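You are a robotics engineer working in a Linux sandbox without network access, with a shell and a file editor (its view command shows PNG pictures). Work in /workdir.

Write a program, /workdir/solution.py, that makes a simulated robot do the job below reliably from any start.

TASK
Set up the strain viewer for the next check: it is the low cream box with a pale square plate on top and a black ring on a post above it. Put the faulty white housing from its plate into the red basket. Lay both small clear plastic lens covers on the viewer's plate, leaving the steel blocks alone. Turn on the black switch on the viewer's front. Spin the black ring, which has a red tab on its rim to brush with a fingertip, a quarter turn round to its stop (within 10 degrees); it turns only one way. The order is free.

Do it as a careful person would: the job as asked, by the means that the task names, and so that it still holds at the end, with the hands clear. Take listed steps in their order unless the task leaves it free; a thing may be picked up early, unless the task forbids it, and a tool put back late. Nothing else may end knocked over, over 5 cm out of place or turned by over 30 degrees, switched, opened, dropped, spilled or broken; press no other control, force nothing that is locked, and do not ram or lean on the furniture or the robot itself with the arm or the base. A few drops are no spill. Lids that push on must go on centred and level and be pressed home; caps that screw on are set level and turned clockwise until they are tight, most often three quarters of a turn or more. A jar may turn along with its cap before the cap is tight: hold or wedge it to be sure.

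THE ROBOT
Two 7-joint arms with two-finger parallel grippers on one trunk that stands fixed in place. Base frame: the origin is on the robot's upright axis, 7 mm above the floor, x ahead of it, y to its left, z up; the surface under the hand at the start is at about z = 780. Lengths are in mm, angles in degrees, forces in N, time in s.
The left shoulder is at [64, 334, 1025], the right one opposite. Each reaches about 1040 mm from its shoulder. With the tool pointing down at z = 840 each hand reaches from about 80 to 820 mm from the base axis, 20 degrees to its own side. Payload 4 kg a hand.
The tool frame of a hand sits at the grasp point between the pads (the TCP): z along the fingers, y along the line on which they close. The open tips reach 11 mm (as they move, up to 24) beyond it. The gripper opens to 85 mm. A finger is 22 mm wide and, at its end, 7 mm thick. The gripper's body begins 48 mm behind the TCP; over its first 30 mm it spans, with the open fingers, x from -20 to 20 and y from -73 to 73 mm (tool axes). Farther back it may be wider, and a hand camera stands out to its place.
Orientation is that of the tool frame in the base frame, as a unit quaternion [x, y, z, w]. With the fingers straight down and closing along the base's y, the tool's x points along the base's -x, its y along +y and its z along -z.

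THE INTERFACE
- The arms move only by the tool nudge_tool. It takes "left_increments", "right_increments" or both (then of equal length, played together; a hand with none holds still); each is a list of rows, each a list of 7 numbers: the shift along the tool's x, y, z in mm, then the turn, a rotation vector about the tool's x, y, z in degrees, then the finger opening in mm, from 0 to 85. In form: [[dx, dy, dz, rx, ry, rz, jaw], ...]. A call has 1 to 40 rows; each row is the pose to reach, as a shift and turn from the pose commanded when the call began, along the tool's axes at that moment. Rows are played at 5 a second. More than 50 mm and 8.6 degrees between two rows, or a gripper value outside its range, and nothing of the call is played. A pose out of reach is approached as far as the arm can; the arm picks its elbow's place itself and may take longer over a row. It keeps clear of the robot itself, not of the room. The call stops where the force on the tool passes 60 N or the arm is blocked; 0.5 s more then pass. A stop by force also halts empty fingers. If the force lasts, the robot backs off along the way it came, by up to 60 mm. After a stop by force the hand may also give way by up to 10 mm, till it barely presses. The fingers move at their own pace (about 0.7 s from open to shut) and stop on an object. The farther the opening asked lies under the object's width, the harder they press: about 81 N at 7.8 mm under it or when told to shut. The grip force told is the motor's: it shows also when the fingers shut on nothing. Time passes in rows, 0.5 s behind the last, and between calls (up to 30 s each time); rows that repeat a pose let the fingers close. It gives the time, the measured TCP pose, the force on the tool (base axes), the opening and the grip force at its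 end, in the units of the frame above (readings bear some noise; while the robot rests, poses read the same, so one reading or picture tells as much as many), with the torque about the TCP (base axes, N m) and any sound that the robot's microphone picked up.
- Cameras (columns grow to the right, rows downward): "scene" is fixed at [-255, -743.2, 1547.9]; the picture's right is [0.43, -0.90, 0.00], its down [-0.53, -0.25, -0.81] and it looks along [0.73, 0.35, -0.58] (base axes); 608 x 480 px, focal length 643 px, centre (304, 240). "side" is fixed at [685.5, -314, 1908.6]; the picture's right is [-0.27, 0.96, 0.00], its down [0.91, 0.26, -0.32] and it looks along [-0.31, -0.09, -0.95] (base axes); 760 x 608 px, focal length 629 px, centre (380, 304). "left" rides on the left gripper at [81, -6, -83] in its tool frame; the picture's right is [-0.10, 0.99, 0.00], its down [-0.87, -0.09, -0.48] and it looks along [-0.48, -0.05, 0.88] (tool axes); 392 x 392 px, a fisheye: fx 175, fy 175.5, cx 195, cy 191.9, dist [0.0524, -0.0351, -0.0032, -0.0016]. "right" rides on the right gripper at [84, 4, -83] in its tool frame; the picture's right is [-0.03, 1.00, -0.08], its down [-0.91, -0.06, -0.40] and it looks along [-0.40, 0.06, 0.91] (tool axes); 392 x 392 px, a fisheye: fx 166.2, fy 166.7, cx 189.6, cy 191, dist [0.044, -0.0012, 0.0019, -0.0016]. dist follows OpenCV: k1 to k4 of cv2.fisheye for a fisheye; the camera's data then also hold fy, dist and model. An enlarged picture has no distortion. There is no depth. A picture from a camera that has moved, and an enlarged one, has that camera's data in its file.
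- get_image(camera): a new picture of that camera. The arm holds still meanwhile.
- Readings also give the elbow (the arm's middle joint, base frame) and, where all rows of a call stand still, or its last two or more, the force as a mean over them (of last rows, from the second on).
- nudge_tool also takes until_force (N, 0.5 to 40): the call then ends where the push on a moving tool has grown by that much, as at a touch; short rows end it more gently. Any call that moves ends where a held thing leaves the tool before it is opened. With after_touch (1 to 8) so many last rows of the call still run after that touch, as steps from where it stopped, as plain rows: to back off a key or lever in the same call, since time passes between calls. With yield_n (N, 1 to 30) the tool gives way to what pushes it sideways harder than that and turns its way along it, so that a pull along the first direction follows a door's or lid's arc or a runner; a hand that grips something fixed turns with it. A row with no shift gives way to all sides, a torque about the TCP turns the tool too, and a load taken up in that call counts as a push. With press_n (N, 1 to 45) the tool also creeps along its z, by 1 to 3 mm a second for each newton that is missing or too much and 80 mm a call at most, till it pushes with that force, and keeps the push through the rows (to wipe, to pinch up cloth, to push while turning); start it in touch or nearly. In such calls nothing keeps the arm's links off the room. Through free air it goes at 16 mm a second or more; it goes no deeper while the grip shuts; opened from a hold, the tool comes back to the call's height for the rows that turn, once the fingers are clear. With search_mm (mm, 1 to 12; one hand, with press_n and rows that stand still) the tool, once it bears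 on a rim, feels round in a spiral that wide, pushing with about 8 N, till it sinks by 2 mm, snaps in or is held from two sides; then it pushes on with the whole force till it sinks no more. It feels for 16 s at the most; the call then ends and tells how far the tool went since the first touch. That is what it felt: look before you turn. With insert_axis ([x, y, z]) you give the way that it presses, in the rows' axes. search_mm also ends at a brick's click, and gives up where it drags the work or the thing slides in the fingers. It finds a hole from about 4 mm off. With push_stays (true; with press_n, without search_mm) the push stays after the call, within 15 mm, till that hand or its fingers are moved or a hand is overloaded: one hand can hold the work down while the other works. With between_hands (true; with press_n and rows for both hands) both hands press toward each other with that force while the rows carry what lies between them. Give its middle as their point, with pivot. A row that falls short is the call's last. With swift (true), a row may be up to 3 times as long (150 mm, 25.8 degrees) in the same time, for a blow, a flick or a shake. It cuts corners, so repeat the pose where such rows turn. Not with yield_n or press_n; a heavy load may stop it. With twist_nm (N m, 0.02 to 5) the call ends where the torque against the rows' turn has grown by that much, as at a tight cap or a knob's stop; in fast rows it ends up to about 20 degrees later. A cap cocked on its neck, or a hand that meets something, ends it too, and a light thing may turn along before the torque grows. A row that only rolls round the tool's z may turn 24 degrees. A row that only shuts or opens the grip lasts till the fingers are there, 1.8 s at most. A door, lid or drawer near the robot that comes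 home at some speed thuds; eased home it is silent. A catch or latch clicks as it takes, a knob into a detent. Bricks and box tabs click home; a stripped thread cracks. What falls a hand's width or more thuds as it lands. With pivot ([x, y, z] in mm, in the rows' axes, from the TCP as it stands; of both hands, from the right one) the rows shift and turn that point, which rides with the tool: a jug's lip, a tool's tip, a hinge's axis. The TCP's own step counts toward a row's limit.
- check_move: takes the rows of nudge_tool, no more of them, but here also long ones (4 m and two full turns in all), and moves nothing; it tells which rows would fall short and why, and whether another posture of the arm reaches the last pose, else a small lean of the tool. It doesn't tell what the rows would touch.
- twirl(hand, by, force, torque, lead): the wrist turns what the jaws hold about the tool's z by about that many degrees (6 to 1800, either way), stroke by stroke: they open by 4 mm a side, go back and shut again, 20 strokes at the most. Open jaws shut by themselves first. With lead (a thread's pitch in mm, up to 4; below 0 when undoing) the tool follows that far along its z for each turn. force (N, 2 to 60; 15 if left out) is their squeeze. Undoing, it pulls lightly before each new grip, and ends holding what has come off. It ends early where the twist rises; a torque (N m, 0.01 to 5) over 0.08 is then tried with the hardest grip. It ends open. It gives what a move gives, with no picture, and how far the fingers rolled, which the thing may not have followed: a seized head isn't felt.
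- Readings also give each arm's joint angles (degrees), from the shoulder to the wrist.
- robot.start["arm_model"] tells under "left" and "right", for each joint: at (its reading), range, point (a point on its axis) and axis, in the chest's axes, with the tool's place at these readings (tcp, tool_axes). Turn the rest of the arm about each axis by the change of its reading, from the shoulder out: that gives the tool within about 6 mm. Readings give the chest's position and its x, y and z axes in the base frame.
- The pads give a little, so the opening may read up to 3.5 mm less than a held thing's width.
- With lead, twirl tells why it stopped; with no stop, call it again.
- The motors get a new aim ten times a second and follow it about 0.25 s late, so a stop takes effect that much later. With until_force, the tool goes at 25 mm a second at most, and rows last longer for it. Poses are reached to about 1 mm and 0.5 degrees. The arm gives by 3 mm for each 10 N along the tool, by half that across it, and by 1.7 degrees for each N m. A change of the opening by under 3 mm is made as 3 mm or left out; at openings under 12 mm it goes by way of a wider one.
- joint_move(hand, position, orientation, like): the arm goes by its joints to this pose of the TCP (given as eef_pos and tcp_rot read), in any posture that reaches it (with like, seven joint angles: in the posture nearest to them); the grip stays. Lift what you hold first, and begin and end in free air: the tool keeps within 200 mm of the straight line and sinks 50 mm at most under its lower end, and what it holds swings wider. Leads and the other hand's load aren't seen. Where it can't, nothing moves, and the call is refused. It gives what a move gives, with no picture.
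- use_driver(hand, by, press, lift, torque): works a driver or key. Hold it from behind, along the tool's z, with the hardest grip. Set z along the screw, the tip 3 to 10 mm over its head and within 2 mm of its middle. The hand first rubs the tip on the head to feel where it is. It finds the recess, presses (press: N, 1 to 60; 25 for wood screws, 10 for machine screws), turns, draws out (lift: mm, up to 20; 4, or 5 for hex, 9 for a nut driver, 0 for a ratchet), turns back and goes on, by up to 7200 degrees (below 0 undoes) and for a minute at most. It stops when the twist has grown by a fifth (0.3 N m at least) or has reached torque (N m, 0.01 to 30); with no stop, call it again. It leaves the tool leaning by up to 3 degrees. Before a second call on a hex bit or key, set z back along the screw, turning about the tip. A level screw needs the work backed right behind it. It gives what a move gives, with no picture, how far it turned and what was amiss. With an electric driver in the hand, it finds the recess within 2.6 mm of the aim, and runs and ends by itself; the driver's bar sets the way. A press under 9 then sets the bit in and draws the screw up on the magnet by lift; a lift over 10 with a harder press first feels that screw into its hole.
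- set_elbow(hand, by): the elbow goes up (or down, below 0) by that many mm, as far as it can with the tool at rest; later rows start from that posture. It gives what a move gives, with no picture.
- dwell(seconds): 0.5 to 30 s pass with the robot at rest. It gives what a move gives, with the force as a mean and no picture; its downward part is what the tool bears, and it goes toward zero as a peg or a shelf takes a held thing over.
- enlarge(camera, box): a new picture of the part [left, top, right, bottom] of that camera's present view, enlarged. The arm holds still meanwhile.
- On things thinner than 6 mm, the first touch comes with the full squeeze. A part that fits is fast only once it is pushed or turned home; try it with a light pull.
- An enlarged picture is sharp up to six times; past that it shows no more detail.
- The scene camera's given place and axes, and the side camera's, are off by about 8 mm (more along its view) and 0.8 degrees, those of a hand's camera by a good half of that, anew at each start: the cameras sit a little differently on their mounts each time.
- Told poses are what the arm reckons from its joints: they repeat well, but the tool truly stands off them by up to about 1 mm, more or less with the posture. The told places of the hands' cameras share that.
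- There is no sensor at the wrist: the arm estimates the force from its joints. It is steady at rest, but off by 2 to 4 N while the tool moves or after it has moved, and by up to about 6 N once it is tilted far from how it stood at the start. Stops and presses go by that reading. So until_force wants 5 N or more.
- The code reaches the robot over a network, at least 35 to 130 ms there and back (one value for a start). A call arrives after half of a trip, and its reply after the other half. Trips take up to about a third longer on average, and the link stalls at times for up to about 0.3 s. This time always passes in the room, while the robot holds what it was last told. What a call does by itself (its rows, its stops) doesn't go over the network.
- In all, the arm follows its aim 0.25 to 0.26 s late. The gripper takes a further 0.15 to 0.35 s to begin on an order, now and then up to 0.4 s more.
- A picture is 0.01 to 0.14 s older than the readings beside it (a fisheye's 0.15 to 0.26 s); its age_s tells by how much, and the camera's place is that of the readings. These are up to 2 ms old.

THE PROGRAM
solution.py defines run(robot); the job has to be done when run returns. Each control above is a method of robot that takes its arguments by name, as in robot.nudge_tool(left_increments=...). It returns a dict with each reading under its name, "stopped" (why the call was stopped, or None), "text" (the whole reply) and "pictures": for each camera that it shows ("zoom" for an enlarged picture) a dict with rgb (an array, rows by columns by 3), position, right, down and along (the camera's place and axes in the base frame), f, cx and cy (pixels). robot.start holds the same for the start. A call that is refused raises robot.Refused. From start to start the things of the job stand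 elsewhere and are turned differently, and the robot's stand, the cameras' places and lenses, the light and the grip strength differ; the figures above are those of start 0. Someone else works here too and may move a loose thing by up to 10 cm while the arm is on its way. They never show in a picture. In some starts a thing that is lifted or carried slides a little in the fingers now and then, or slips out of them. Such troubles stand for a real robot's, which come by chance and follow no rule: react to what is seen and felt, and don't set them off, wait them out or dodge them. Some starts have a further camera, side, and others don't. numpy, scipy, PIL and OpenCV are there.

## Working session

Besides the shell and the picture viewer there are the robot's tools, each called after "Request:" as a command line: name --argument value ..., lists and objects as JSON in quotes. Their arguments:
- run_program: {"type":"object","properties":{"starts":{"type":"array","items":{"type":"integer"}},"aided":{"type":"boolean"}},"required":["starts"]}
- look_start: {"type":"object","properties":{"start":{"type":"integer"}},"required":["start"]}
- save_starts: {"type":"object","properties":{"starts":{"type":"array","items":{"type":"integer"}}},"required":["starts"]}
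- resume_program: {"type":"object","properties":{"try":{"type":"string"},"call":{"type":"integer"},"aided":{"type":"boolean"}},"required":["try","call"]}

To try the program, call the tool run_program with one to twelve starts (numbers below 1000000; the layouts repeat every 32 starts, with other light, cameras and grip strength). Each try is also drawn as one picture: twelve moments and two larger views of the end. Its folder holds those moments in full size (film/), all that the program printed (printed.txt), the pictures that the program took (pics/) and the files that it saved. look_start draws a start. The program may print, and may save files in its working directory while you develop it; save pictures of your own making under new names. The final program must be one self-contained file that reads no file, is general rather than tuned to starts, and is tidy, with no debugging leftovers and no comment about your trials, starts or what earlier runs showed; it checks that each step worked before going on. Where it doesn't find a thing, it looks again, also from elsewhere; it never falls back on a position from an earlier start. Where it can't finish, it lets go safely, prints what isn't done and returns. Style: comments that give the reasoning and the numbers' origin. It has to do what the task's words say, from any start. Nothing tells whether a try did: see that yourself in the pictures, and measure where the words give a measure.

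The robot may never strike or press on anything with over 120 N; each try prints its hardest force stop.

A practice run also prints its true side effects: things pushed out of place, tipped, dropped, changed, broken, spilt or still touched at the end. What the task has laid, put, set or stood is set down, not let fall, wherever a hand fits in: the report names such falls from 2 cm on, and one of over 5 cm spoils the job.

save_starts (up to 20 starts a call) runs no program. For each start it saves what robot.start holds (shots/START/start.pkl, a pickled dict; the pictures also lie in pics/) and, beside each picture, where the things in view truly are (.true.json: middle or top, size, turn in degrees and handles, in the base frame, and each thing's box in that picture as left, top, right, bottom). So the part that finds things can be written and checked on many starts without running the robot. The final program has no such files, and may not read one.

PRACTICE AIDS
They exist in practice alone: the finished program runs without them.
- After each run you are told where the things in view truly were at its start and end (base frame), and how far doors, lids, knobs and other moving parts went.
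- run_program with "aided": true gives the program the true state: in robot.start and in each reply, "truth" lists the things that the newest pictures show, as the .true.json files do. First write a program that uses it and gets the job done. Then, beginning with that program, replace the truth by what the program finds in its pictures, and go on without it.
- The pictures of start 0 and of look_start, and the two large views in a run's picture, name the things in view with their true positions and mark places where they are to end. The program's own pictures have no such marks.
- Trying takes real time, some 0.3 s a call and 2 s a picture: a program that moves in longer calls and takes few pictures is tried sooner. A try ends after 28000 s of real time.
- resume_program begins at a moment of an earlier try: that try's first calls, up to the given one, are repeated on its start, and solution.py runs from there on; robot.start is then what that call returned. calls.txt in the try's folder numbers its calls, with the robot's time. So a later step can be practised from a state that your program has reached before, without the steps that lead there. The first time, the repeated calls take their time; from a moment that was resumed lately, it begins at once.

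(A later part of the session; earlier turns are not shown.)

```bash
cd /workdir/dev && cat src/40_plan.py src/45_scene.py src/50_strokes.py src/55_body.py
```

```text
# ----------------------------------------------------------------------------------------------
# Planning: clearances, postures for a stroke of the tool, and ways through free air.
# ----------------------------------------------------------------------------------------------

NO_LOAD = np.zeros((0, 4))
WORK_GAP = 1.5       # least gap during a slow stroke, over the 2 mm in the hand's outline

# A stroke is a short row of tool poses that begins in free air. cost ranks it among its rivals;
# note carries what the step needs to know about it.
Stroke = namedtuple("Stroke", "poses cost note")
Option = namedtuple("Option", "stroke first last cost")     # with the postures at its two ends


class Room:
    """Upright blocks with rounded edges, and the idle arm."""

    def __init__(self, groups, idle_arm):
        rows, self.names = [], []
        for place, blocks in groups + [(Place(0, 0, 0, 0, 1), STAND)]:
            for name, low, high, radius in blocks:
                low, high = np.array(low, float), np.array(high, float)
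                half = place.scale * ((high - low) / 2 - [radius, radius, 0])
                rows.append([*place.to_base((low + high) / 2), *heading(place.yaw)[:2], *half, place.scale * radius])
                self.names.append(name)
        for x, y, z, radius in idle_arm:
            rows.append([x, y, z, 1, 0, 0, 0, radius + 20, radius + 20])
            self.names.append("idle arm")
        self.rows = np.array(rows, np.float32)

    @staticmethod
    def distances(points, rows):
        x, y, z, cos, sin, half_x, half_y, half_z, radius = rows.T
        points = points.astype(np.float32)
        dx, dy = points[:, :1] - x, points[:, 1:2] - y

        def corner(a, b):
            return np.sqrt(np.maximum(a, 0) ** 2 + np.maximum(b, 0) ** 2) + np.minimum(np.maximum(a, b), 0)

        flat = corner(np.abs(cos * dx + sin * dy) - half_x, np.abs(cos * dy - sin * dx) - half_y) - radius
        return corner(flat, np.abs(points[:, 2:] - z) - half_z)

    def gap(self, centres, radii, touching=()):
        """For each set of spheres, the least gap to the blocks not named in touching, up to 60 mm.
        A block that is far from a ball round all the spheres is left out, for speed."""
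        rows = self.rows[[name not in touching for name in self.names]]
        out = np.full(len(centres), 60.0)
        for i in range(0, len(centres), 64):
            part = centres[i:i + 64]
            middle = part.mean(1)
            size = (np.linalg.norm(part - middle[:, None], axis=2) + radii).max()
            near = rows[self.distances(middle, rows).min(0) < size + 60]
            if len(near):
                gaps = self.distances(part.reshape(-1, 3), near).min(1).reshape(len(part), -1) - radii
                out[i:i + 64] = np.minimum(gaps.min(1), 60.0)
        return out

    def open_to(self, eye, points):
        """Which of the points can be seen from the eye. Rays are tested every 12 mm over the 700 mm
        next to the points; beyond that they have left everything that is tall."""
        points = np.atleast_2d(points)
        length = np.linalg.norm(eye - points, axis=1)[:, None, None]
        rays = points[:, None] + unit(eye - points)[:, None] * np.minimum(np.arange(15, 700, 12)[:, None], length)
        return self.gap(rays, np.zeros(1), ("stand", "thing", "target")) > 0


def carried(tools, spheres):
    return spheres[:, :3] @ tools[:, :3, :3].transpose(0, 2, 1) + tools[:, None, :3, 3]


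class Planner:
    """Plans for one arm with a given opening and load (spheres in the tool frame)."""

    def __init__(self, arm, room, opening, load=NO_LOAD):
        self.arm, self.room, self.load = arm, room, load
        self.fingers, self.body = finger_spheres(opening), body_spheres(opening, arm.camera)

    def hand_gaps(self, tools, touching=(), loaded=True):
        """The gaps of the fingers with the load, and of the hand's body. The fingers and the load may
        come up to the blocks named in touching. The block named target is the load before it is taken."""
        tips = self.room.gap(carried(tools, self.fingers), self.fingers[:, 3], touching)
        if loaded and len(self.load):
            tips = np.minimum(tips, self.room.gap(carried(tools, self.load), self.load[:, 3], (*touching, "target")))
        return tips, self.room.gap(carried(tools, self.body), self.body[:, 3])

    def arm_gaps(self, q):
        """The links against the room, and the hand against the arm's own upper arm and column."""
        tools, points, axes = self.arm.forward(q)
        gaps = [self.room.gap(*self.arm.link_spheres(tools, points, axes))]
        hand, shoulder = carried(tools, HAND_BULK), points[:, None, 1]
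        for link in (points[:, None, 3] - shoulder, -285 * EZ):
            along = np.clip(((hand - shoulder) * link).sum(-1) / (link * link).sum(-1), 0, 1)
            apart = np.linalg.norm(hand - shoulder - along[..., None] * link, axis=2) - HAND_BULK[:, 3] - 75
            gaps.append(apart.min(1))
        return gaps

    def gaps(self, q):
        """For each posture: the fingers with the load, the hand's body, and the three of arm_gaps."""
        return np.column_stack([*self.hand_gaps(self.arm.forward(q)[0]), *self.arm_gaps(q)])

    def options(self, strokes, touching=(), least=WORK_GAP, most=60):
        """The postures in which the best strokes can be made, cheapest first. Narrow gaps, joints
        near their limits and joints that have to race all add to a stroke's own cost."""
        strokes = [s for s in strokes if self.arm.may_reach(np.array(s.poses)).all()]
        if not strokes:
            return []
        poses = np.array([s.poses for s in strokes])
        # At the last pose a load rests where it lies or is to lie, so its own gap doesn't count.
        gaps = np.array([self.hand_gaps(poses[:, i], touching if i else (), i == 0 or i < poses.shape[1] - 1)
                         for i in range(poses.shape[1])])
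        gaps = np.vstack([gaps.min(0), gaps[0].min(0) - 6])     # tips, body, and the beginning in free air
        cost = np.array([s.cost for s in strokes]) + np.array([6, 12, 8]) @ (1 / (np.maximum(gaps, 0) + 2))
        chosen = np.array([i for i in np.argsort(cost) if gaps[:, i].min() >= least][:most], int)
        if not len(chosen):
            return []
        q, index = self.arm.postures(poses[chosen, 0])
        index, trail = chosen[index], np.zeros((len(q), 0, 7))
        for i in range(poses.shape[1]):
            q, reached = self.arm.follow(q, poses[index, i])
            good = reached & (self.arm.slack(q) > 3)
            q, index, trail = q[good], index[good], np.concatenate([trail, q[:, None]], axis=1)[good]
        if not len(q):
            return []
        checked = trail[:, sorted({*range(0, trail.shape[1], 2), trail.shape[1] - 1})]
        arm_gap = np.min(self.arm_gaps(checked.reshape(-1, 7)), axis=0).reshape(len(q), -1).min(1)
        race = np.degrees(np.abs(np.diff(trail, axis=1)).max(axis=(1, 2), initial=0))
        cost = cost[index] + 12 / (np.maximum(arm_gap, 0) + 4) + 12 / self.arm.slack(trail).min(1) + (race / 25) ** 2
        return [Option(strokes[index[i]], trail[i, 0], trail[i, -1], cost[i])
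                for i in np.argsort(cost) if arm_gap[i] >= least and race[i] < 45]

    def route(self, start, goal, wanted, toll=None):
        """Postures from start to goal with straight legs in joint space that keep the wanted gap, or None.
        Way points are drawn round the straight line, ever wider. toll(tools) prices tool poses."""
        ends = np.array([start, goal])
        end_gaps, end_tools = self.gaps(ends), self.arm.forward(ends)[0]

        def price(a, b, samples):
            t = np.linspace(0, 1, samples)[None, :, None]
            a, b = np.broadcast_arrays(np.atleast_2d(a), np.atleast_2d(b))
            q = (a[:, None] * (1 - t) + b[:, None] * t).reshape(-1, 7)
            # Near an end that is itself closer to something, the gap only has to grow.
            away = np.degrees(np.abs(q[:, None] - ends).max(2))
            need = np.minimum((end_gaps - 3 + wanted * away[..., None] / 40).min(1), wanted)
            cost = np.where((self.gaps(q) >= need).all(1), 1.0, np.inf)
            if toll:
                cost += toll(self.arm.forward(q)[0], end_tools)
            length = np.abs(b - a).max(1) + 0.3 * np.linalg.norm(b - a, axis=1) + 0.01
            return cost.reshape(len(a), -1).mean(1) * length

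        def exact_price(way):
            # 1.2 degrees between samples are at most 20 mm at the hand.
            return sum(price(a, b, int(np.degrees(np.abs(b - a).max()) / 1.2) + 3)[0] for a, b in zip(way, way[1:]))

        direct = exact_price(ends)
        if np.isfinite(direct) and not toll:
            return [start, goal]
        draw = np.random.default_rng(0)
        for spread in (0.15, 0.3, 0.45, 0.6, 0.8, 1.0):
            t = np.clip(draw.uniform(-0.2, 1.2, (400, 1)), 0, 1)
            via = start * (1 - t) + goal * t + draw.normal(0, spread, (400, 7)) * draw.uniform(0.3, 1.2, (400, 1))
            via = via[self.arm.slack(via) > 5]
            via = via[self.gaps(via).min(1) >= wanted][:120]
            if not len(via):
                continue
            out, home = price(start, via, 14), price(via, goal, 14)
            ways = [(direct, [])] + [(out[i] + home[i] + 0.3, [via[i]]) for i in range(len(via))]
            guess = out[:, None] + home[None] + 1.5 * np.abs(via[:, None] - via[None]).max(2)
            best = np.argsort(guess, axis=None)[:120]
            i, j = np.unravel_index(best[np.isfinite(guess.ravel()[best])], guess.shape)
            if len(i):
                ways += zip(out[i] + price(via[i], via[j], 14) + home[j] + 0.6, map(list, zip(via[i], via[j])))
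            for cost, between in sorted(ways, key=lambda w: w[0])[:15]:
                if np.isfinite(cost) and np.isfinite(exact_price([start, *between, goal])):
                    return [start, *between, goal]
        return [start, goal] if np.isfinite(direct) else None


# ----------------------------------------------------------------------------------------------
# What is known about the workplace.
# ----------------------------------------------------------------------------------------------

# shapes: the thing on each face that it can lie on. period: the turn after which it looks the same.
# step: of the sweeps for it, in mm. hold_at: where along its length it is gripped. sides: the
# directions, in its own frame, from which the hand may come. tilts: the fingers' angles from the upright.
Kind = namedtuple("Kind", "name shapes period step hold_at sides tilts")
HOUSING = Kind("housing", [HOUSING_SHAPE.lying(*way) for way in ((0, 0), (0, 180), (14, 180), (0, 90), (0, -90))],
               360, 3.0, -8.0, (0, 180), (5, 20, 30, 37, 44, 50, 57, 64))     # held by its two tall walls
COVER = Kind("lens cover", [COVER_SHAPE.lying(0, roll) for roll in (0, 180, 90, -90)],
             180, 3.0, 0.0, (0, 90, 180, 270), (5, 20, 30, 37, 44, 57))
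BASKET = Kind("basket", [BASKET_SHAPE], 180, 8.0, 0.0, (), ())


class Thing:
    def __init__(self, kind):
        self.kind, self.place, self.shape = kind, None, kind.shapes[0]
        self.views = []      # the pictures that show it at this place

    def moved_to(self, place):
        self.place, self.views = place, []


class Scene:
    def __init__(self):
        self.viewer, self.ring_turn = None, 0.0
        self.housing, self.basket, self.covers = Thing(HOUSING), Thing(BASKET), [Thing(COVER), Thing(COVER)]

    def room(self, arm_spheres=NO_LOAD, target=None, without=None):
        groups = [(self.viewer, FIXTURES + tab_block(self.ring_turn))]
        if self.basket.place and self.basket is not without:
            groups.append((self.basket.place, basket_blocks()))
        for thing in (self.housing, *self.covers):
            if thing.place and thing is not without:
                groups.append((thing.place, solid_block("target" if thing is target else "thing", thing.shape.size)))
        return Room(groups, arm_spheres)

    def in_basket(self, place):
        if not self.basket.place:
            return False
        x, y, z = np.abs(self.basket.place.to_model(place.foot))
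        return x < 95 and y < 65 and z < 30

    def on_plate(self, place):
        """A cover reaches 30 mm from its middle, so this keeps all of it on the plate of 140 mm."""
        x, y, z = np.abs(self.viewer.to_model(place.foot) - PLATE_TOP * EZ)
        return max(x, y) < 40 and z < 5

    def let_down(self, points, with_basket=True):
        """The points let down on to whatever is under them."""
        x, y, _ = self.viewer.to_model(points).T
        heights = np.select([np.maximum(abs(x), abs(y)) < 96, (100 < x) & (x < 160) & (abs(y) < 120)], [PLATE_TOP, FOOT_TOP])
        if with_basket and self.basket.place:
            heights += BASKET_FLOOR * (np.abs(self.basket.place.to_model(points))[:, :2] < (95, 65)).all(1)
        return self.viewer.to_base(np.column_stack([x, y, heights]))

    def resting(self, place):
        return place._replace(z=self.let_down([place.foot])[0, 2])

    def possible_feet(self, thing, points):
        """Those of the points, let down, at which the thing could lie. This rules out the other cover
        and the corner with the steel blocks."""
        feet = self.let_down(points, thing is not self.basket)
        spots = self.viewer.to_model(feet)[:, :2]
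        on_bench = ((spots > BENCH[:2]) & (spots < BENCH[2:])).all(1)
        return feet[on_bench & (self.room(without=thing).gap(feet[:, None] + 12 * EZ, np.zeros(1), ("lead",)) > 6)]

    def support(self, place):
        """The names of the blocks that a thing at this place lies on."""
        height = self.viewer.to_model(place.foot)[2]
        if self.in_basket(place):
            return "basket floor", "bench"
        return ("box",) if height > 60 else ("foot",) if height > 10 else ("bench",)

    def is_free(self, thing, place, gap):
        """Whether the thing could lie here: well on a surface, and with this gap all round."""
        x, y, z = self.viewer.to_model(place.foot)
        on_top = max(abs(x), abs(y)) < 76 if z > 60 else x > BENCH[0] + 45 and y > BENCH[1] + 45
        rim = place.to_base(thing.shape.size * list(itertools.product((-0.5, 0, 0.5), (-0.5, 0, 0.5), [0.4])))
        return on_top and self.room(without=thing).gap(rim[None], np.zeros(1), self.support(place))[0] >= gap

    # Spots are pairs of a place and its cost.

    def basket_spots(self):
        basket = self.basket.place
        return [(Place(*basket.to_base([x, y, BASKET_FLOOR]), basket.yaw + turn, basket.scale), np.hypot(x, 2 * y) / 200)
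                for x, y, turn in itertools.product((-50, 0, 50), (-20, 0, 20), range(0, 360, 30))]

    def plate_spots(self):
        """Toward the plate's corners, so that either cover leaves room for the other and the fingers."""
        return [(Place(*self.viewer.to_base([x, y, PLATE_TOP]), self.viewer.yaw + turn, self.viewer.scale), 0.0)
                for x, y, turn in itertools.product((-29, 29), (-29, 29), range(0, 360, 15))]

    def open_spots(self, thing):
        """Bare bench to the left and right of the viewer, for a change of grip."""
        spots = [Place(*self.viewer.to_base([x, y, 0]), 0.0, self.viewer.scale)
                 for x, y in itertools.product((-190, -110, -30, 50), (-215, -180, 185, 225))]
        spots = [s for s in spots if np.linalg.norm(s.foot - thing.place.foot) > 40 and self.is_free(thing, s, 35)]
        return [(spot._replace(yaw=turn), 0.0) for spot in spots for turn in range(0, 360, 30)]


# ----------------------------------------------------------------------------------------------
# Strokes: the tool's ways to take, set down, turn and look.
# ----------------------------------------------------------------------------------------------

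TIP_LIFT = 2.5    # the pads' lowest corner over the surface: the cameras find heights to about 1 mm

# tool: the tool's pose in the thing's level frame. lean: the level direction from the thing to the
# wrist, in degrees in that frame. tilt: the fingers' angle from the upright.
Grip = namedtuple("Grip", "tool lean tilt width opening load cost")


def leaning(lean, tilt):
    """The direction from the tips to the wrist."""
    return np.sin(np.radians(tilt)) * heading(lean) + np.cos(np.radians(tilt)) * EZ


def grips(thing):
    """Grips across a flat thing. The fingers close level and tilt about the line on which they
    close, because the ring hangs over the plate and an upright hand doesn't fit under it.
    Where reach or the post forbid a square grip, the fingers may stand skew to the sides; the thing
    then either turns square as they close or is held by the pads' edges."""
    kind, scale = thing.kind, thing.place.scale
    size, hold = scale * thing.shape.size, scale * kind.hold_at * EX
    radius = size[2] / 2
    xs, ys = (np.linspace(radius - half, half - radius, n) for half, n in zip(size[:2] / 2 + 1, (4, 2)))
    spheres = np.array([(x, y, radius) for x in xs for y in ys])
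    skews = (0, -10, 10, -20, 20)
    for side, skew, tilt, flip, raised in itertools.product(kind.sides, skews, kind.tilts, (1, -1), (0, 4)):
        width, length = size[[1, 0]] if side % 180 == 0 else size[[0, 1]]
        if raised and tilt < 45:      # a higher grip only serves to keep a low hand off the surface
            continue
        tool = tool_pose(flip * heading(side + skew + 90), -leaning(side + skew, tilt), np.zeros(3))
        pad = apply(tool, [(x, 0, tip_reach(width) - back) for x in np.linspace(-PAD_HALF, PAD_HALF, 8)
                           for back in range(0, 38, 3)])
        lift = TIP_LIFT + raised - pad[:, 2].min()
        # The part of the pad that lies on the thing's side is centred on the place to hold.
        contact = pad[pad[:, 2] + lift < size[2]].mean(0)
        tool = shifted(tool, hold + [-contact[0], -contact[1], lift])
        centres = np.vstack([(spheres - hold) @ spin(EZ, turn).T + hold for turn in {0, skew}])
        load = np.column_stack([apply(np.linalg.inv(tool), centres), np.full(len(centres), radius)])
        span = width * np.cos(np.radians(skew)) + length * abs(np.sin(np.radians(skew)))
        cost = (tilt / 60) ** 2 + (skew / 11) ** 2 + raised / 2.5 + 0.5 * (width > length)
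        yield Grip(tool, side + skew, tilt, width, min(span + 15, WIDE_OPEN), load, cost)


def landings(grip, place, cost=0.0):
    """Strokes that end with the grip on a thing at this place: in along one of several slopes (the
    flat, long ones pass under the ring), and the last few mm straight down."""
    end = place.level @ grip.tool
    for slope, length, drop in ((0, 70, 14), (min(grip.tilt, 50), 60, 12), (68, 80, 6), (80, 140, 5)):
        way = length * leaning(place.yaw + grip.lean, slope)
        poses = [shifted(end, drop * EZ + t * way) for t in np.linspace(1, 0, 5)] + [end]
        yield Stroke(poses, cost + length / 200 + 3 / drop, place)


# The shut fingers are 13 mm thick at the tip, and 27 mm from 6 mm behind it.
FINGERTIP = np.array([(sx * x, sy * y, tip_reach(0) - back) for sx in (-1, 1) for sy in (-1, 1)
                      for x, y, first in ((PAD_HALF, 6.5, 0), (7.5, 13.5, 6)) for back in range(first, 40, 2)])


def fingertip_at(point, ahead, z, roll, floor, top):
    """The tool pose in which the shut fingers, along z, just touch an upright face at point from
    behind. They reach down to floor; the face ends at top. At a roll of 0 or 180 degrees their
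    broad edge is in front."""
    tool = tool_pose(spin(z, roll) @ unit(ahead - z * (ahead @ z)), z, np.zeros(3))
    outline = apply(tool, FINGERTIP)
    lift = floor - outline[:, 2].min()
    outline = outline[outline[:, 2] + lift < top]
    reach, across = outline @ ahead, np.cross(EZ, ahead)
    middle = (outline[reach > reach.max() - 2] @ across).mean()
    return shifted(tool, (point - reach.max() * ahead - middle * across) * [1, 1, 0] + lift * EZ)


def finger_directions(step, rolls):
    """Directions and rolls for a pushing finger, with a cost that favours the upright and the square."""
    leans = [(0, 0)] + list(itertools.product(range(0, 360, step), (15, 30, 42, 52)))
    return [(-leaning(lean, tilt), roll + flip, (tilt / 35) ** 2 + abs(roll) / 8)
            for lean, tilt in leans for roll in rolls for flip in (0, 180)]


def push_strokes(thing, side, skew, distance):
    """Slide a thing with the shut fingers. They bear on the face opposite to side (degrees, in its
    own frame) and go skew to that, along a line through its middle so that it doesn't spin away."""
    kind, place = thing.kind, thing.place
    size, ahead, way = place.scale * thing.shape.size, heading(place.yaw + side), heading(place.yaw + side + skew)
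    middle = place.to_base(kind.hold_at * EX)
    depth = size[0 if side % 180 == 0 else 1] / 2 + (middle - place.foot) @ ahead
    behind = middle - way * depth / (way @ ahead)
    for z, roll, cost in finger_directions(6, (0, -30, 30)):
        touch = fingertip_at(behind, ahead, z, roll, place.z + TIP_LIFT + 1, place.z + 0.85 * size[2])
        along = [shifted(touch, t * way) for t in (-5, distance / 3, 2 * distance / 3, distance, distance - 7)]
        up = 50 * unit(EZ - 2 * z)
        # The fingers come in lengthwise, or else back over the thing and down behind it.
        for come in ((up, up / 2), (30 * EZ + 45 * way, 20 * EZ)):
            yield Stroke([*(shifted(along[0], by) for by in come), *along, shifted(along[-1], up)], cost, None)


def ring_strokes(viewer, turn, beyond):
    """Brush the tab round with the shut fingers' tip, from turn to some degrees beyond the stop.
    The fingers keep their direction and only roll, so that their broad edge always faces the tab."""
    floor, top = (viewer.to_base([0, 0, z])[2] for z in (RING_TOP + 11, TAB_TOP))
    for z, roll, cost in finger_directions(20, [0]):
        arc = []
        for angle in [*np.linspace(turn - 10, 90 + beyond, 10), 80]:
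            ahead = viewer.axes @ heading(angle - 90)
            behind = viewer.to_base(tab_position(angle)) - viewer.scale * TAB_RADIUS * ahead
            arc.append(fingertip_at(behind, ahead, z, roll, floor, top))
        yield Stroke([shifted(arc[0], 45 * EZ), *arc, shifted(arc[-1], 45 * EZ)], cost, None)


SWITCH_OPENING = 50.0     # the idle finger then stays well clear of the 30 mm paddle


def switch_strokes(viewer, turn, beyond):
    """Push the paddle's upper end over with one pad, from turn to some degrees beyond ON.
    A gripped paddle would swing the wrist through 440 mm, which the arm often can't follow; this way
    the hand keeps its attitude. slant is the fingers' angle from the switch's axis, cant the pad's
    angle from the upright; the paddle goes from 45 degrees left of the upright to 45 right."""
    axis, scale = viewer.axes[:, 0], viewer.scale

    def blade(angle):
        along = viewer.axes @ spin(EX, angle) @ EZ
        return along, np.cross(axis, along)

    for slant, cant, flip in itertools.product(range(40, 91, 10), (-30, -20, -10, 0, 10), (1, -1)):
        up, ahead = blade(cant)
        sin, cos = np.sin(np.radians(slant)), np.cos(np.radians(slant))
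        z, edge = cos * axis - sin * up, sin * axis + cos * up
        # The pad's inner corner stays 2 mm off the collar. The point that bears lies further along
        # the tip's edge, where that leaves the paddle, 18 mm out from the collar.
        run = min(2 * PAD_HALF, (18 * scale - 2) / sin)
        to_tcp = (run - PAD_HALF) * edge - tip_reach(SWITCH_OPENING) * z + SWITCH_OPENING / 2 * ahead
        hub = viewer.to_base(SWITCH_HUB) - (2 + run * sin) * axis
        arc = []
        for angle in np.linspace(turn, 90 + beyond, 9) - 45:
            along, normal = blade(angle)
            # While the paddle leans toward the pad, its end bears on the pad's face; the tip reaches
            # well past it, or it would ride up on the end. Later the tip bears on the paddle's face,
            # and reaches less far, for a longer lever.
            end = hub + scale * (14 * along - PADDLE_THICKNESS / 2 * normal)
            past = scale * np.interp(angle, (-25, 15), (8.5, 5.0))
            arc.append(tool_pose(flip * ahead, z, end - past * (up if angle < cant else along) + to_tcp))
        come, leave = shifted(arc[0], -6 * ahead), shifted(arc[-1], -8 * blade(45)[1])
        yield Stroke([shifted(come, -50 * z), come, *arc, leave, shifted(leave, -50 * z)],
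                     ((cant + 20) / 20) ** 2 + ((slant - 70) / 30) ** 2, None)


def look_strokes(arm, target, distances, elevations, azimuths=range(0, 360, 30)):
    """Poses from which the hand's camera sees the target. It is kept 18 degrees above the middle
    of the picture, which leaves some 27 degrees round it free of the fingers."""
    ray = arm.camera[:3, :3] @ spin(EX, 18) @ EZ
    in_tool = tool_pose(unit(np.cross(ray, EX)), ray, arm.camera[:3, 3])
    for distance, elevation, azimuth in itertools.product(distances, elevations, azimuths):
        out = np.cos(np.radians(elevation)) * heading(azimuth) + np.sin(np.radians(elevation)) * EZ
        eye = target + distance * out
        for roll in range(0, 360, 45):
            in_base = tool_pose(spin(out, roll) @ heading(azimuth + 90), -out, eye)
            yield Stroke([in_base @ np.linalg.inv(in_tool)], distance / 150, eye)


# ----------------------------------------------------------------------------------------------
# Driving the arms.
# ----------------------------------------------------------------------------------------------

GUARD = 8.0       # N that end a stroke as a touch: twice the error of the force reading


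class Refusal(Trouble):
    pass


class Body:
    """Turns poses and postures into the robot's controls, and keeps the latest readings."""

    def __init__(self, robot):
        self.robot, self.reading = robot, robot.start
        self.arms = [Arm(hand, robot.start) for hand in ("left", "right")]
        self.jaw = {arm: min(self.width(arm), WIDE_OPEN) for arm in self.arms}
        self.aim = {arm: self.tool(arm) for arm in self.arms}     # rows count from the pose last commanded

    def tool(self, arm):
        return arm.read_pose(self.reading)

    def joints(self, arm):
        return arm.read_joints(self.reading)

    def width(self, arm):
        return self.reading[arm.hand + "_width"]

    def force(self, arm):
        return np.array(self.reading[arm.hand + "_ft_force"])

    def send(self, control, **arguments):
        """Returns why the call was stopped, or None."""
        try:
            reply = getattr(self.robot, control)(**arguments)
        except self.robot.Refused as refusal:
            raise Refusal(f"the robot refused a move ({refusal})") from None
        self.reading = {**self.reading, **reply}
        return reply["stopped"]

    def note_aim(self, arm, goal):
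        cut_short = self.reading["stopped"] or "out of reach" in self.reading["text"]
        self.aim[arm] = self.tool(arm) if cut_short else goal

    def glide(self, arm, poses, step=20.0, guard=None):
        """Through the poses in straight lines, step mm and 6 degrees a row at the most.
        Returns why it was stopped, or None."""
        path = [self.aim[arm]]
        for goal in poses:
            here = path[-1]
            shift, turn = goal[:3, 3] - here[:3, 3], Rotation.from_matrix(here[:3, :3].T @ goal[:3, :3]).as_rotvec()
            count = int(max(np.linalg.norm(shift) / step, np.degrees(np.linalg.norm(turn)) / 6)) + 1
            path += [pose(here[:3, :3] @ Rotation.from_rotvec(t * turn).as_matrix(), here[:3, 3] + t * shift)
                     for t in np.arange(1, count + 1) / count]
        for first in range(1, len(path), 40):
            part = path[first:first + 40]
            steps = np.linalg.inv(self.aim[arm]) @ np.array(part)
            rows = np.column_stack([steps[:, :3, 3], Rotation.from_matrix(steps[:, :3, :3]).as_rotvec(degrees=True),
                                    np.full(len(steps), self.jaw[arm])])
            arguments = {arm.hand + "_increments": rows.tolist(), **({"until_force": guard} if guard else {})}
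            stopped = self.send("nudge_tool", **arguments)
            self.note_aim(arm, part[-1])
            if stopped:
                return stopped
        return None

    def set_jaw(self, arm, opening):
        """The gripper may take 0.75 s to begin and 0.7 s to move, so the pose is held for six rows."""
        self.jaw[arm] = float(np.clip(opening, 0, WIDE_OPEN))
        self.send("nudge_tool", **{arm.hand + "_increments": [[0, 0, 0, 0, 0, 0, self.jaw[arm]]] * 6})
        self.note_aim(arm, self.aim[arm])

    def go_to(self, arm, posture):
        """Returns why it was stopped, or None."""
        goal = arm.forward(posture)[0][0]
        stopped = self.send("joint_move", hand=arm.hand, position=goal[:3, 3].tolist(),
                            orientation=Rotation.from_matrix(goal[:3, :3]).as_quat().tolist(),
                            like=np.degrees(posture).tolist())
        self.note_aim(arm, goal)
        return stopped
```

```bash
cd /workdir/dev && cat src/60_camera.py src/65_match.py aided.py
```

```text
# ----------------------------------------------------------------------------------------------
# Cameras. All looking is done in enlarged pictures: they are sharper and have no distortion.
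# ----------------------------------------------------------------------------------------------


class Camera:
    def __init__(self, name, picture, arm=None):
        self.name, self.arm, self.told = name, arm, told_pose(picture)
        self.size = np.array(picture["rgb"].shape[1::-1])
        self.focal = np.array([picture["f"], picture.get("fy", picture["f"])])
        self.centre = np.array([picture["cx"], picture["cy"]])
        self.fisheye = picture["dist"] if picture.get("model") == "fisheye" else None
        # How it truly sits against its told place (mm and degrees in its own axes), and the stated size of that.
        self.error = np.zeros(6)
        self.slack = np.array([8, 8, 14, 0.8, 0.8, 0.8]) * (0.5 if arm else 1)

    def corrected(self, told):
        return told @ pose(Rotation.from_rotvec(self.error[3:], degrees=True).as_matrix(), self.error[:3])

    def now(self, reading):
        return self.corrected(self.arm.read_pose(reading) @ self.arm.camera if self.arm else self.told)

    def pixels(self, slopes):
        """Where rays with these slopes against the camera's axis lie in the whole picture."""
        if self.fisheye is not None:
            angle = np.arctan(np.linalg.norm(slopes, axis=-1, keepdims=True))
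            slopes = unit(slopes) * angle * np.polyval([*self.fisheye[::-1], 1], angle ** 2)
        return self.centre + self.focal * slopes

    def box(self, reading, points):
        """The part of the picture to enlarge for these points, or None if they are out of view. Beyond
        a slope of 1.6 an enlarged picture is too stretched to be of use; past six times nothing is gained."""
        local = apply(np.linalg.inv(self.now(reading)), points)
        slopes = np.clip(local[:, :2] / np.maximum(local[:, 2:], 1), -1.6, 1.6)
        pixels = np.clip(self.pixels(slopes), 0, self.size)
        if local[:, 2].max() < 30 or np.ptp(slopes, axis=0).min() < 0.01 or np.ptp(pixels, axis=0).min() < 6:
            return None
        # A fisheye's box is widened till it holds its own straightened corners, so the innermost ones count.
        frame = self.pixels(corners(slopes.min(0), slopes.max(0))).reshape(2, 2, 2)
        low = np.clip([frame[0, :, 0].max(), frame[:, 0, 1].max()], 0, self.size)
        high = np.clip([frame[1, :, 0].min(), frame[:, 1, 1].min()], 0, self.size)
        half = np.maximum(high - low, self.size / 8) / 2
        middle = np.clip((low + high) / 2, half, self.size - half)
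        return np.round([*(middle - half), *(middle + half)]).astype(int).tolist()


def blur(image, sigma):
    return cv2.GaussianBlur(image, (0, 0), sigma)


class View:
    """A picture without distortion. robot: spheres round the robot's parts as they stood.
    screens: pairs of a shape and its place that may hide what is sought."""

    def __init__(self, camera, picture, robot, screens=()):
        self.camera, self.told, self.robot, self.screens = camera, told_pose(picture), robot, screens
        self.lens = np.array([[picture["f"], 0, picture["cx"] - 0.5], [0, picture["f"], picture["cy"] - 0.5], [0, 0, 1]])
        self.rgb = picture["rgb"].astype(np.float32)
        self.size = np.array(self.rgb.shape[1::-1])
        self.fields = {}

    @property
    def eye(self):
        return apply(self.told, self.camera.error[:3])

    def rays(self, points):
        """Pixels times depth, and depth."""
        return apply(np.linalg.inv(self.camera.corrected(self.told)), points) @ self.lens.T

    def pixels(self, points):
        rays = self.rays(points)
        return rays[..., :2] / np.maximum(rays[..., 2:], 1)

    def per_mm(self, points):
        return self.lens[0, 0] / max(np.median(self.rays(points)[:, 2]), 30)

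    def shows(self, points):
        pixels = self.pixels(points)
        shown = ((pixels > 2) & (pixels < self.size - 3)).all(1) & (self.rays(points)[:, 2] > 20)
        to_robot, radii = self.robot[:, :3] - self.eye, self.robot[:, 3]
        along, distance = unit(points - self.eye) @ to_robot.T, np.linalg.norm(points - self.eye, axis=1)
        shown &= ~((along > radii) & (along < distance[:, None]) & ((to_robot ** 2).sum(1) - along ** 2 < radii ** 2)).any(1)
        for shape, place in self.screens:
            shown &= ~shape.hides(place.to_model(self.eye), place.to_model(points))
        return shown

    def read(self, image, points, shifts):
        """The image's values at each point (columns) after each shift (rows)."""
        rays = self.rays(points).astype(np.float32).T[:, None]
        rays = rays + (self.rays(shifts) - self.rays(np.zeros(3))).astype(np.float32).T[:, :, None]
        u, v = rays[:2] / np.maximum(rays[2], 1) + 0.5
        width, height = self.size.tolist()
        at = np.clip(v, 0, height - 1).astype(np.int32) * width + np.clip(u, 0, width - 1).astype(np.int32)
        return image.reshape(width * height, *image.shape[2:]).take(at, axis=0)

    @cached_property
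    def tones(self):
        """How dark and how red each pixel is, from 0 to 1. Black parts have under 0.35 of the bench's
        brightness. In red ones red exceeds the other colours by over 0.5 of itself; a colour cast gives 0.2."""
        rgb = blur(self.rgb, 0.8)
        brightness = rgb.max(2)
        red = np.clip(((rgb[..., 0] - rgb[..., 1:].max(2)) / (rgb[..., 0] + 12) - 0.25) / 0.15, 0, 1)
        dark = np.clip((0.55 - brightness / (np.percentile(brightness, 80) + 1)) / 0.2, 0, 1)
        return np.pad(np.dstack([dark * (1 - red), red])[1:-1, 1:-1], ((1, 1), (1, 1), (0, 0)), constant_values=0.15)

    def edge_field(self, sigma):
        """For each pixel a complex number: its phase is twice the direction across the edge, its size
        goes to 1 on any edge that stands out of the grain, however faint. Soft shading is taken off."""
        sigma = 1.26 ** round(np.log(max(sigma, 0.8)) / np.log(1.26))
        if sigma not in self.fields:
            sharp = blur(self.rgb, sigma) - 0.85 * blur(self.rgb, 3 * sigma)
            slope = cv2.Sobel(sharp, -1, 1, 0) + 1j * cv2.Sobel(sharp, -1, 0, 1)
            energy = (np.abs(slope) ** 2).sum(2)
            grain = np.percentile(energy[::4, ::4], 35) + (0.2 / sigma) ** 2
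            field = (slope ** 2).sum(2) / (np.maximum(energy, blur(energy, 1.5 * sigma)) + 4 * grain)
            self.fields[sigma] = np.pad(field[1:-1, 1:-1], 1).astype(np.complex64)
        return self.fields[sigma]

    def directions(self, points, pieces):
        """How pieces of edge run in the picture, as complex numbers."""
        return unit(self.pixels(points + pieces) - self.pixels(points)) @ [1, 1j]

    def edge_evidence(self, points, pieces, shifts, grain):
        """For each piece of edge after each shift: 1 where the picture has such an edge, -1 where it has
        one across it, and 0 where it has none. Clutter thus adds up to nothing. grain is the blur in mm;
        it sets how exactly the edges have to lie."""
        field = self.edge_field(grain * self.per_mm(points))
        return (self.read(field, points, shifts) * np.conj(-self.directions(points, pieces) ** 2).astype(np.complex64)).real

    def nearest_edges(self, points, pieces, reach):
        """Look up to reach mm across each piece of edge. Returns where an edge is, the direction across
        it (mm per pixel) and whether there is one. Averaging along the piece brings out faint edges."""
        pixels, per_mm = self.pixels(points), self.per_mm(points)
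        along = self.pixels(points + pieces) - pixels
        across = unit(along[:, ::-1] * [1, -1])
        reach = max(reach * per_mm, 2)
        steps = np.arange(-reach - 3, reach + 3, 0.5)
        strips = (pixels[:, None, None] + along[:, None, None] * np.linspace(-0.5, 0.5, 7)[:, None, None]
                  + across[:, None, None] * steps[:, None]).astype(np.float32)
        colours = cv2.remap(self.rgb, strips.reshape(len(points), -1, 2), None, cv2.INTER_LINEAR,
                            borderMode=cv2.BORDER_REPLICATE).reshape(len(points), 7, -1, 3).mean(1)
        slope = np.linalg.norm(gaussian_filter1d(colours, 2, axis=1, order=1), axis=2)
        grain = np.percentile(slope, 25) + 0.02
        before, peak, after, steps = slope[:, :-2], slope[:, 1:-1], slope[:, 2:], steps[1:-1]
        merit = (peak > before) & (peak >= after) & (peak > 2 * grain) & (np.abs(steps) <= reach)
        merit = merit * peak / (peak + 6 * grain) * np.exp(-0.7 * (steps / reach) ** 2)
        best = np.arange(len(points)), merit.argmax(1)
        offset = steps[best[1]] + 0.25 * (after - before)[best] / np.maximum((2 * peak - before - after)[best], 1e-6)
        return pixels + across * offset[:, None], across / per_mm, merit[best] > 0


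# ----------------------------------------------------------------------------------------------
# Matching shapes to pictures: a coarse sweep over places, then an exact fit, then a verdict.
# ----------------------------------------------------------------------------------------------

# score: from 0 for chance to 1 for a perfect match. length: mm of edge that it was taken over.
Match = namedtuple("Match", "score shape place length", defaults=(1.0,))
NO_SHIFT = np.zeros((1, 3))


def grid(low, high, step):
    return np.stack(np.meshgrid(*(np.arange(a, b + 1e-6, step) for a, b in zip(low, high))), -1).reshape(-1, len(low))


def outline(view, shape, place, count):
    points, pieces = shape.edges(place.to_model(view.eye), count)
    return place.to_base(points), place.scale * pieces @ place.axes.T


def tone_match(view, shape, place, shifts):
    """From 0 to 1, for each shift (rows) and each of the shape's marks."""
    tones = view.read(view.tones, place.to_base(shape.marks[:, :3]), shifts)
    return 1 - np.abs(tones - shape.marks[:, 3:].astype(np.float32)).max(2)


def sweep(view, shape, place, shifts, grain):
    """How well the shape matches after each shift from the place. Edges are only read where the tones fit."""
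    score = np.ones(len(shifts))
    if len(shape.marks):
        score = tone_match(view, shape, place, shifts).mean(1)
        score = (score > 0.65) * score ** 2
    if score.any():
        points, pieces = outline(view, shape, place, 90)
        score[score > 0] *= view.edge_evidence(points, pieces, shifts[score > 0], grain).mean(1)
    return score


def best_matches(view, guesses, shifts, grain, most, apart):
    """The best few among the guesses (shape and place) after any shift, no two of them close together."""
    scores = np.array([sweep(view, shape, place, shifts, grain) for shape, place in guesses])
    which, scores, matches = scores.argmax(0), scores.max(0), []
    while len(matches) < most and scores.max() > 0:
        i = scores.argmax()
        shape, place = guesses[which[i]]
        matches.append(Match(scores[i], shape, place.moved(shifts[i])))
        scores[np.linalg.norm(shifts - shifts[i], axis=1) < apart] = 0
    return matches


def ranked(matches):
    """Of two equally good matches, the one that explains more edges is the likelier."""
    return sorted(matches, key=lambda match: (0.2 - match.score) * match.length)


def verdict(view, shape, place, grain):
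    """The match over what isn't hidden; half of the shape has to be in view for a full score. Edges that
    fall together count once. A long line or a corner of something else can match much of a small
    shape, so the worse half of it, cut in any direction, counts as much as the whole."""
    points, pieces = outline(view, shape, place, 300)
    shown = view.shows(points)
    if shown.sum() < 10:
        return Match(0.0, shape, place)
    evidence = view.edge_evidence(points[shown], pieces[shown], NO_SHIFT, grain)[0]
    spots = view.pixels(points[shown]) @ [1, 1j] / view.per_mm(points)
    spread = max(np.linalg.norm(pieces[0]), 4 * grain)
    lengths = spread / np.exp(-np.pi * np.abs((spots[:, None] - spots) / spread) ** 2 / 2).sum(1)
    ways, cuts = view.directions(points[shown], pieces[shown]), np.exp(1j * np.radians(np.arange(0, 360, 30)))[:, None]
    halves = lengths * (np.vstack([(spots - spots.mean()) * cuts, ways ** 2 * cuts]).real > 0)
    score = (lengths @ evidence / lengths.sum() + (halves @ evidence / (halves.sum(1) + 1e-9)).min()) / 2
    score *= min(2 * shown.mean(), 1)
    if len(shape.marks):
        shown = view.shows(place.to_base(shape.marks[:, :3]))
        score *= tone_match(view, shape, place, NO_SHIFT)[0] @ shown / max(shown.sum(), 1)
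    return Match(score, shape, place, lengths.sum())


def sightings(views, shape, place, reach):
    """For each view: points of the shape, where they are seen, and the direction in which that counts."""
    found = []
    for view in views:
        points, pieces = outline(view, shape, place, int(60 + 1.5 * shape.size.max()))
        shown = view.shows(points)
        if shown.any():
            pixels, across, seen = view.nearest_edges(points[shown], pieces[shown], reach)
            found.append((view, place.to_model(points[shown][seen]), pixels[seen], across[seen]))
    return found


def adjust(found, place, expected, slack, noise, cameras=()):
    """The place that best explains the sightings; the cameras' errors are adjusted with it. slack tells,
    for each of a place's numbers, how far it may be from the expected one. Sightings that are off by
    more than noise (mm) count less and less."""
    usual = np.concatenate([expected, np.zeros(6 * len(cameras))])
    slack = np.concatenate([slack, *(camera.slack for camera in cameras)]) + 1e-9
    values = np.concatenate([place, *(camera.error for camera in cameras)])

    def misfits(numbers):
        for camera, error in zip(cameras, numbers[7:].reshape(-1, 6)):
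            camera.error = error
        return np.concatenate([[], *(((view.pixels(Place(*numbers[:7]).to_base(points)) - pixels) * across).sum(1)
                                     for view, points, pixels, across in found)]) / noise

    misfit, off, step = misfits(values), (values - usual) / slack, np.zeros(len(values))
    effect = np.column_stack([misfits(values + change) - misfit for change in np.diag(slack / 100)]) * 100
    for _ in range(8):
        # Neighbouring points on an edge err together, so some six of them count as one.
        weighted = effect.T / (1 + (misfit + effect @ step) ** 2) ** 1.5 / 6
        step = -np.linalg.solve(weighted @ effect + np.eye(len(values)), weighted @ misfit + off)
    misfits(values + slack * step)
    return Place(*(values + slack * step)[:7])


def fit(views, shape, expected, slack, reach):
    """Draw the shape on to the pictures' edges, looking for them ever closer by."""
    place = expected
    for reach in np.geomspace(reach, 1.0, 5):
        place = adjust(sightings(views, shape, place, reach), place, expected, slack, reach / 2.5)
    return place


def viewer_matches(view, middles, step):
    """Sweep squares of 300 mm in steps of so many mm and degrees. The bench is the higher the larger the
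    workplace is. Since the box is square, each quarter turn gets a match of its own."""
    matches, shifts = [], grid((-150, -150, 0), (150, 150, 0), step)
    for scale, (x, y) in itertools.product(np.linspace(0.925, 1.075, 60 // step), middles):
        place = Place(x, y, BENCH_HEIGHT * scale, 0, scale)
        likely = shifts[tone_match(view, VIEWER_SHAPE, place, shifts).mean(1) > 0.6]
        for quarter in range(0, 360, 90) if len(likely) else ():
            guesses = [(VIEWER_SHAPE, place._replace(yaw=quarter + yaw)) for yaw in range(0, 90, step)]
            matches += best_matches(view, guesses, likely, 0.4 * step, 1, 50)
    return ranked(matches)


def fit_viewer(views, guess):
    """The viewer as one camera sees it, that camera's error included."""
    place = fit(views, VIEWER_SHAPE, guess, (30, 30, 20, 5, 0.02, 1.5, 1.5), 6)
    return Match(np.mean([verdict(view, VIEWER_SHAPE, place, 0.8).score for view in views]), VIEWER_SHAPE, place)


def align_viewer(views, place, doubt):
    """The same, from a place that may be off by doubt mm."""
    shifts, starts = grid([-doubt] * 3, [doubt] * 3, 5), []
    for turn in (-3, 0, 3):
        turned = place._replace(yaw=place.yaw + turn)
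        evidence = sum(view.edge_evidence(*outline(view, VIEWER_SHAPE, turned, 200), shifts, 2).sum(1) for view in views)
        starts.append(turned.moved(shifts[evidence.argmax()]))
    return ranked(fit_viewer(views, start) for start in starts)[0]


def fit_thing(views, kind, shape, guess):
    """Its height is known from what it lies on; it may be canted by the plate's edge of 2 mm."""
    place = fit(views, shape, guess, (8, 8, 0.7, 8, 0, 1.5, 1.5), 1.2 * kind.step)
    return verdict(views[-1], shape, place, 0.12 * kind.step)


def thing_matches(view, kind, feet, scale):
    """The best fits of a thing that lies at one of these points, on any face and turned any way."""
    feet = feet[view.shows(feet + kind.shapes[0].size[2] * EZ)] if len(feet) > 400 else feet
    if not len(feet):
        return []
    middle, matches = Place(*feet.mean(0), 0, scale), []
    for shape in kind.shapes:
        guesses = [(shape, middle._replace(yaw=yaw)) for yaw in range(0, kind.period, 9)]
        matches += best_matches(view, guesses, feet - middle.foot, 0.33 * kind.step, 3, 1.5 * kind.step)
    return ranked(fit_thing([view], kind, match.shape, match.place) for match in matches)


import pickle, time
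class AidedEyes:
    """truth-fed stand-in that also takes the pictures the real one would"""
    def __init__(self, robot, body, collect=True):
        self.robot,self.body,self.scene=robot,body,Scene(); self.collect=collect
        arms={a.hand:a for a in body.arms}
        self.cams={n:Camera(n,p,arms.get(n)) for n,p in robot.start['pictures'].items()}
        self.T={t['name']:t for t in robot.start['truth']}; self.log=[]
        s=self.scene; self.names={s.housing:'faulty housing',s.basket:'reject basket',s.covers[0]:'sample lens cover',s.covers[1]:'dull lens cover'}
    def shoot(self,cam,pts,label,need=0.01):
        c=self.cams[cam]
        if not self.collect: return
        if c.pixels(self.body.reading,np.vstack([pts,pts.mean(0)]))[1].mean()<need: return
        box=c.box(self.body.reading,pts)
        try: r=self.robot.enlarge(camera=cam,box=box)
        except self.robot.Refused as e: print('refused',cam,box,e); return
        self.T.update({t['name']:t for t in r['truth']})
        self.log.append(dict(cam=cam,label=label,box=box,T=dict(self.T),fresh=[t['name'] for t in r['truth']],reading={k:v for k,v in self.body.reading.items() if k not in('pictures','truth','text','arm_model')},pic={k:v for k,v in r['pictures']['zoom'].items() if k!='rgb'}))
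    def find_viewer(self):
        T=self.T; s=T['reject basket']['size'][0]/236; st=T['strain viewer stage']
        self.scene.viewer=Place(*st['top'][:2],st['top'][2]-92*s,st['yaw']+90,s); return True
    def work_with(self,arm): self.hand=arm.hand; self.n=0
    def measure_viewer(self):
        pts=self.scene.viewer.to_base(np.vstack([corners((-135,-135,0),(175,135,20)),corners((-85,-80,280),(145,80,335))]))
        for c in(self.hand,'scene'): self.shoot(c,pts,'viewer')
        return True
    def keep_bench_views(self):
        self.n+=1
        for c in [self.hand]+['scene']*(self.n==1):
            for x,y in itertools.product((-165,15,195,375),(-200,0,200,400)):
                self.shoot(c,self.scene.viewer.to_base(corners((x-125,y-135,0),(x+125,y+135,20))),('tile',self.n,x,y),.3)
        for t in self.names: self.around(t,'far')
    def around(self,t,label,m=25):
        p=self.true(t); h=t.shape.size/2+m
        for c in(self.hand,'scene'): self.shoot(c,p.to_base(corners((-h[0],-h[1],0),(h[0],h[1],t.shape.size[2]))),(label,self.names[t]),.4)
    def true(self,t):
        d=self.T[self.names[t]]; return Place(*d['centre'][:2],d['foot_top_z'][0],d['yaw'],self.scene.viewer.scale)
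    def refresh(self,t):
        p=self.true(t)
        for c in('side','scene'):
            if c in self.cams and self.collect:
                self.shoot(c,p.foot+corners((-170,-170,-20),(170,170,40)),('wide',self.names[t]))
                if self.log and self.names[t] in self.log[-1]['fresh']: break
        q=self.true(t)
        if np.linalg.norm(q.foot-p.foot)>3 and np.linalg.norm(q.foot-t.place.foot)>3: print('  TRUTH',self.body.reading['time'],self.names[t],np.round(self.scene.viewer.to_model(q.foot)),round(q.yaw),'tilt',self.T[self.names[t]].get('tilt'),'expected off',t.place and np.round(q.foot-t.place.foot))
    def search(self):
        for t in self.names: t.place=self.true(t)
    def find_near(self,t,label='near'):
        self.refresh(t); self.around(t,label)
        if label=='near' and t.kind is not BASKET: self.around(t,'nearwide',110)
        t.place=self.true(t); return True
    find_anywhere=find_near
    def confirm(self,t): return self.find_near(t,'confirm')
    def switch_turn(self):
        for c in(self.hand,'scene','side'): self.shoot(c,self.scene.viewer.to_base(corners((-140,-80,20),(-90,40,85))),'switch',.5)
        if not self.fresh('strain viewer switch'): return None
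        return self.T['strain viewer switch']['now']
    def fresh(self,n): return not self.collect or any(n in e['fresh'] and e['cam']==self.hand for e in self.log[-3:] if e['reading']['time']==self.body.reading['time'])
    def ring_turn(self):
        for c in(self.hand,'scene','side'): self.shoot(c,self.scene.viewer.to_base(corners((-85,-80,275),(75,80,330))),'ring',.5)
        if not self.fresh('strain viewer filter ring'): return None
        self.scene.ring_turn=self.T['strain viewer filter ring']['now']; return self.scene.ring_turn
def trace(job):
    body=job.body; send=body.send
    def logged(c,**a):
        try: r=send(c,**a)
        except Refusal as e: print('  refused',c,body.reading['time']); raise
        R=body.reading; H=a.get('hand') or [k for k in a if 'incr' in k][0].split('_')[0]
        dq=np.abs(np.array(a['like'])-R[H+'_joint angles']).max() if 'like' in a else 0
        snd=[l for l in R['text'].split('\n') if 'sound' in l or 'out of reach' in l]
        F=np.linalg.norm(R[H+'_ft_force'])
        if (r and 'as was asked' not in r) or dq>8 or snd or F>9: print('  !',c,R['time'],r and r[:110],'F',R[H+'_ft_force'],'w',R[H+'_width'],'dq',round(dq),snd)
        return r
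    body.send=logged
    pt=job.plan_transfer
    def plan(t,spots):
        t0=time.time(); r=pt(t,spots); print('  plan',body.reading['time'],t.kind.name,r and (round(float(r.cost),1),r.grip.lean,r.grip.tilt,'up' if r.grip.tool[2,0]>0 else 'dn'),f'{time.time()-t0:.0f}s'); return r
    job.plan_transfer=plan
def run(robot):
    body=Body(robot); eyes=AidedEyes(robot,body); job=Job(body,eyes); trace(job)
    put=job.put; lg=job.let_go
    def inhand(t,grip,label):
        eyes.shoot(eyes.hand,apply(body.tool(job.arm)@np.linalg.inv(grip.tool),corners((-50,-45,-15),(50,45,35))),(label,eyes.names[t],grip.tool))
        d=eyes.T[eyes.names[t]]; e=apply(body.tool(job.arm)@np.linalg.inv(grip.tool),[0,0,t.shape.size[2]/2*t.place.scale])
        if np.linalg.norm(d['centre']-e)>3: print('  inhand',label,t.kind.name,np.round(d['centre']-e),d['tilt'],body.width(job.arm))
    def put2(t,grip,spots,st):
        inhand(t,grip,'lifted'); return put(t,grip,spots,lambda:(inhand(t,grip,'carried'),st())[1])
    job.put=put2
    try: job.run()
    finally: pickle.dump(eyes.log,open('log.pkl','wb'))
```

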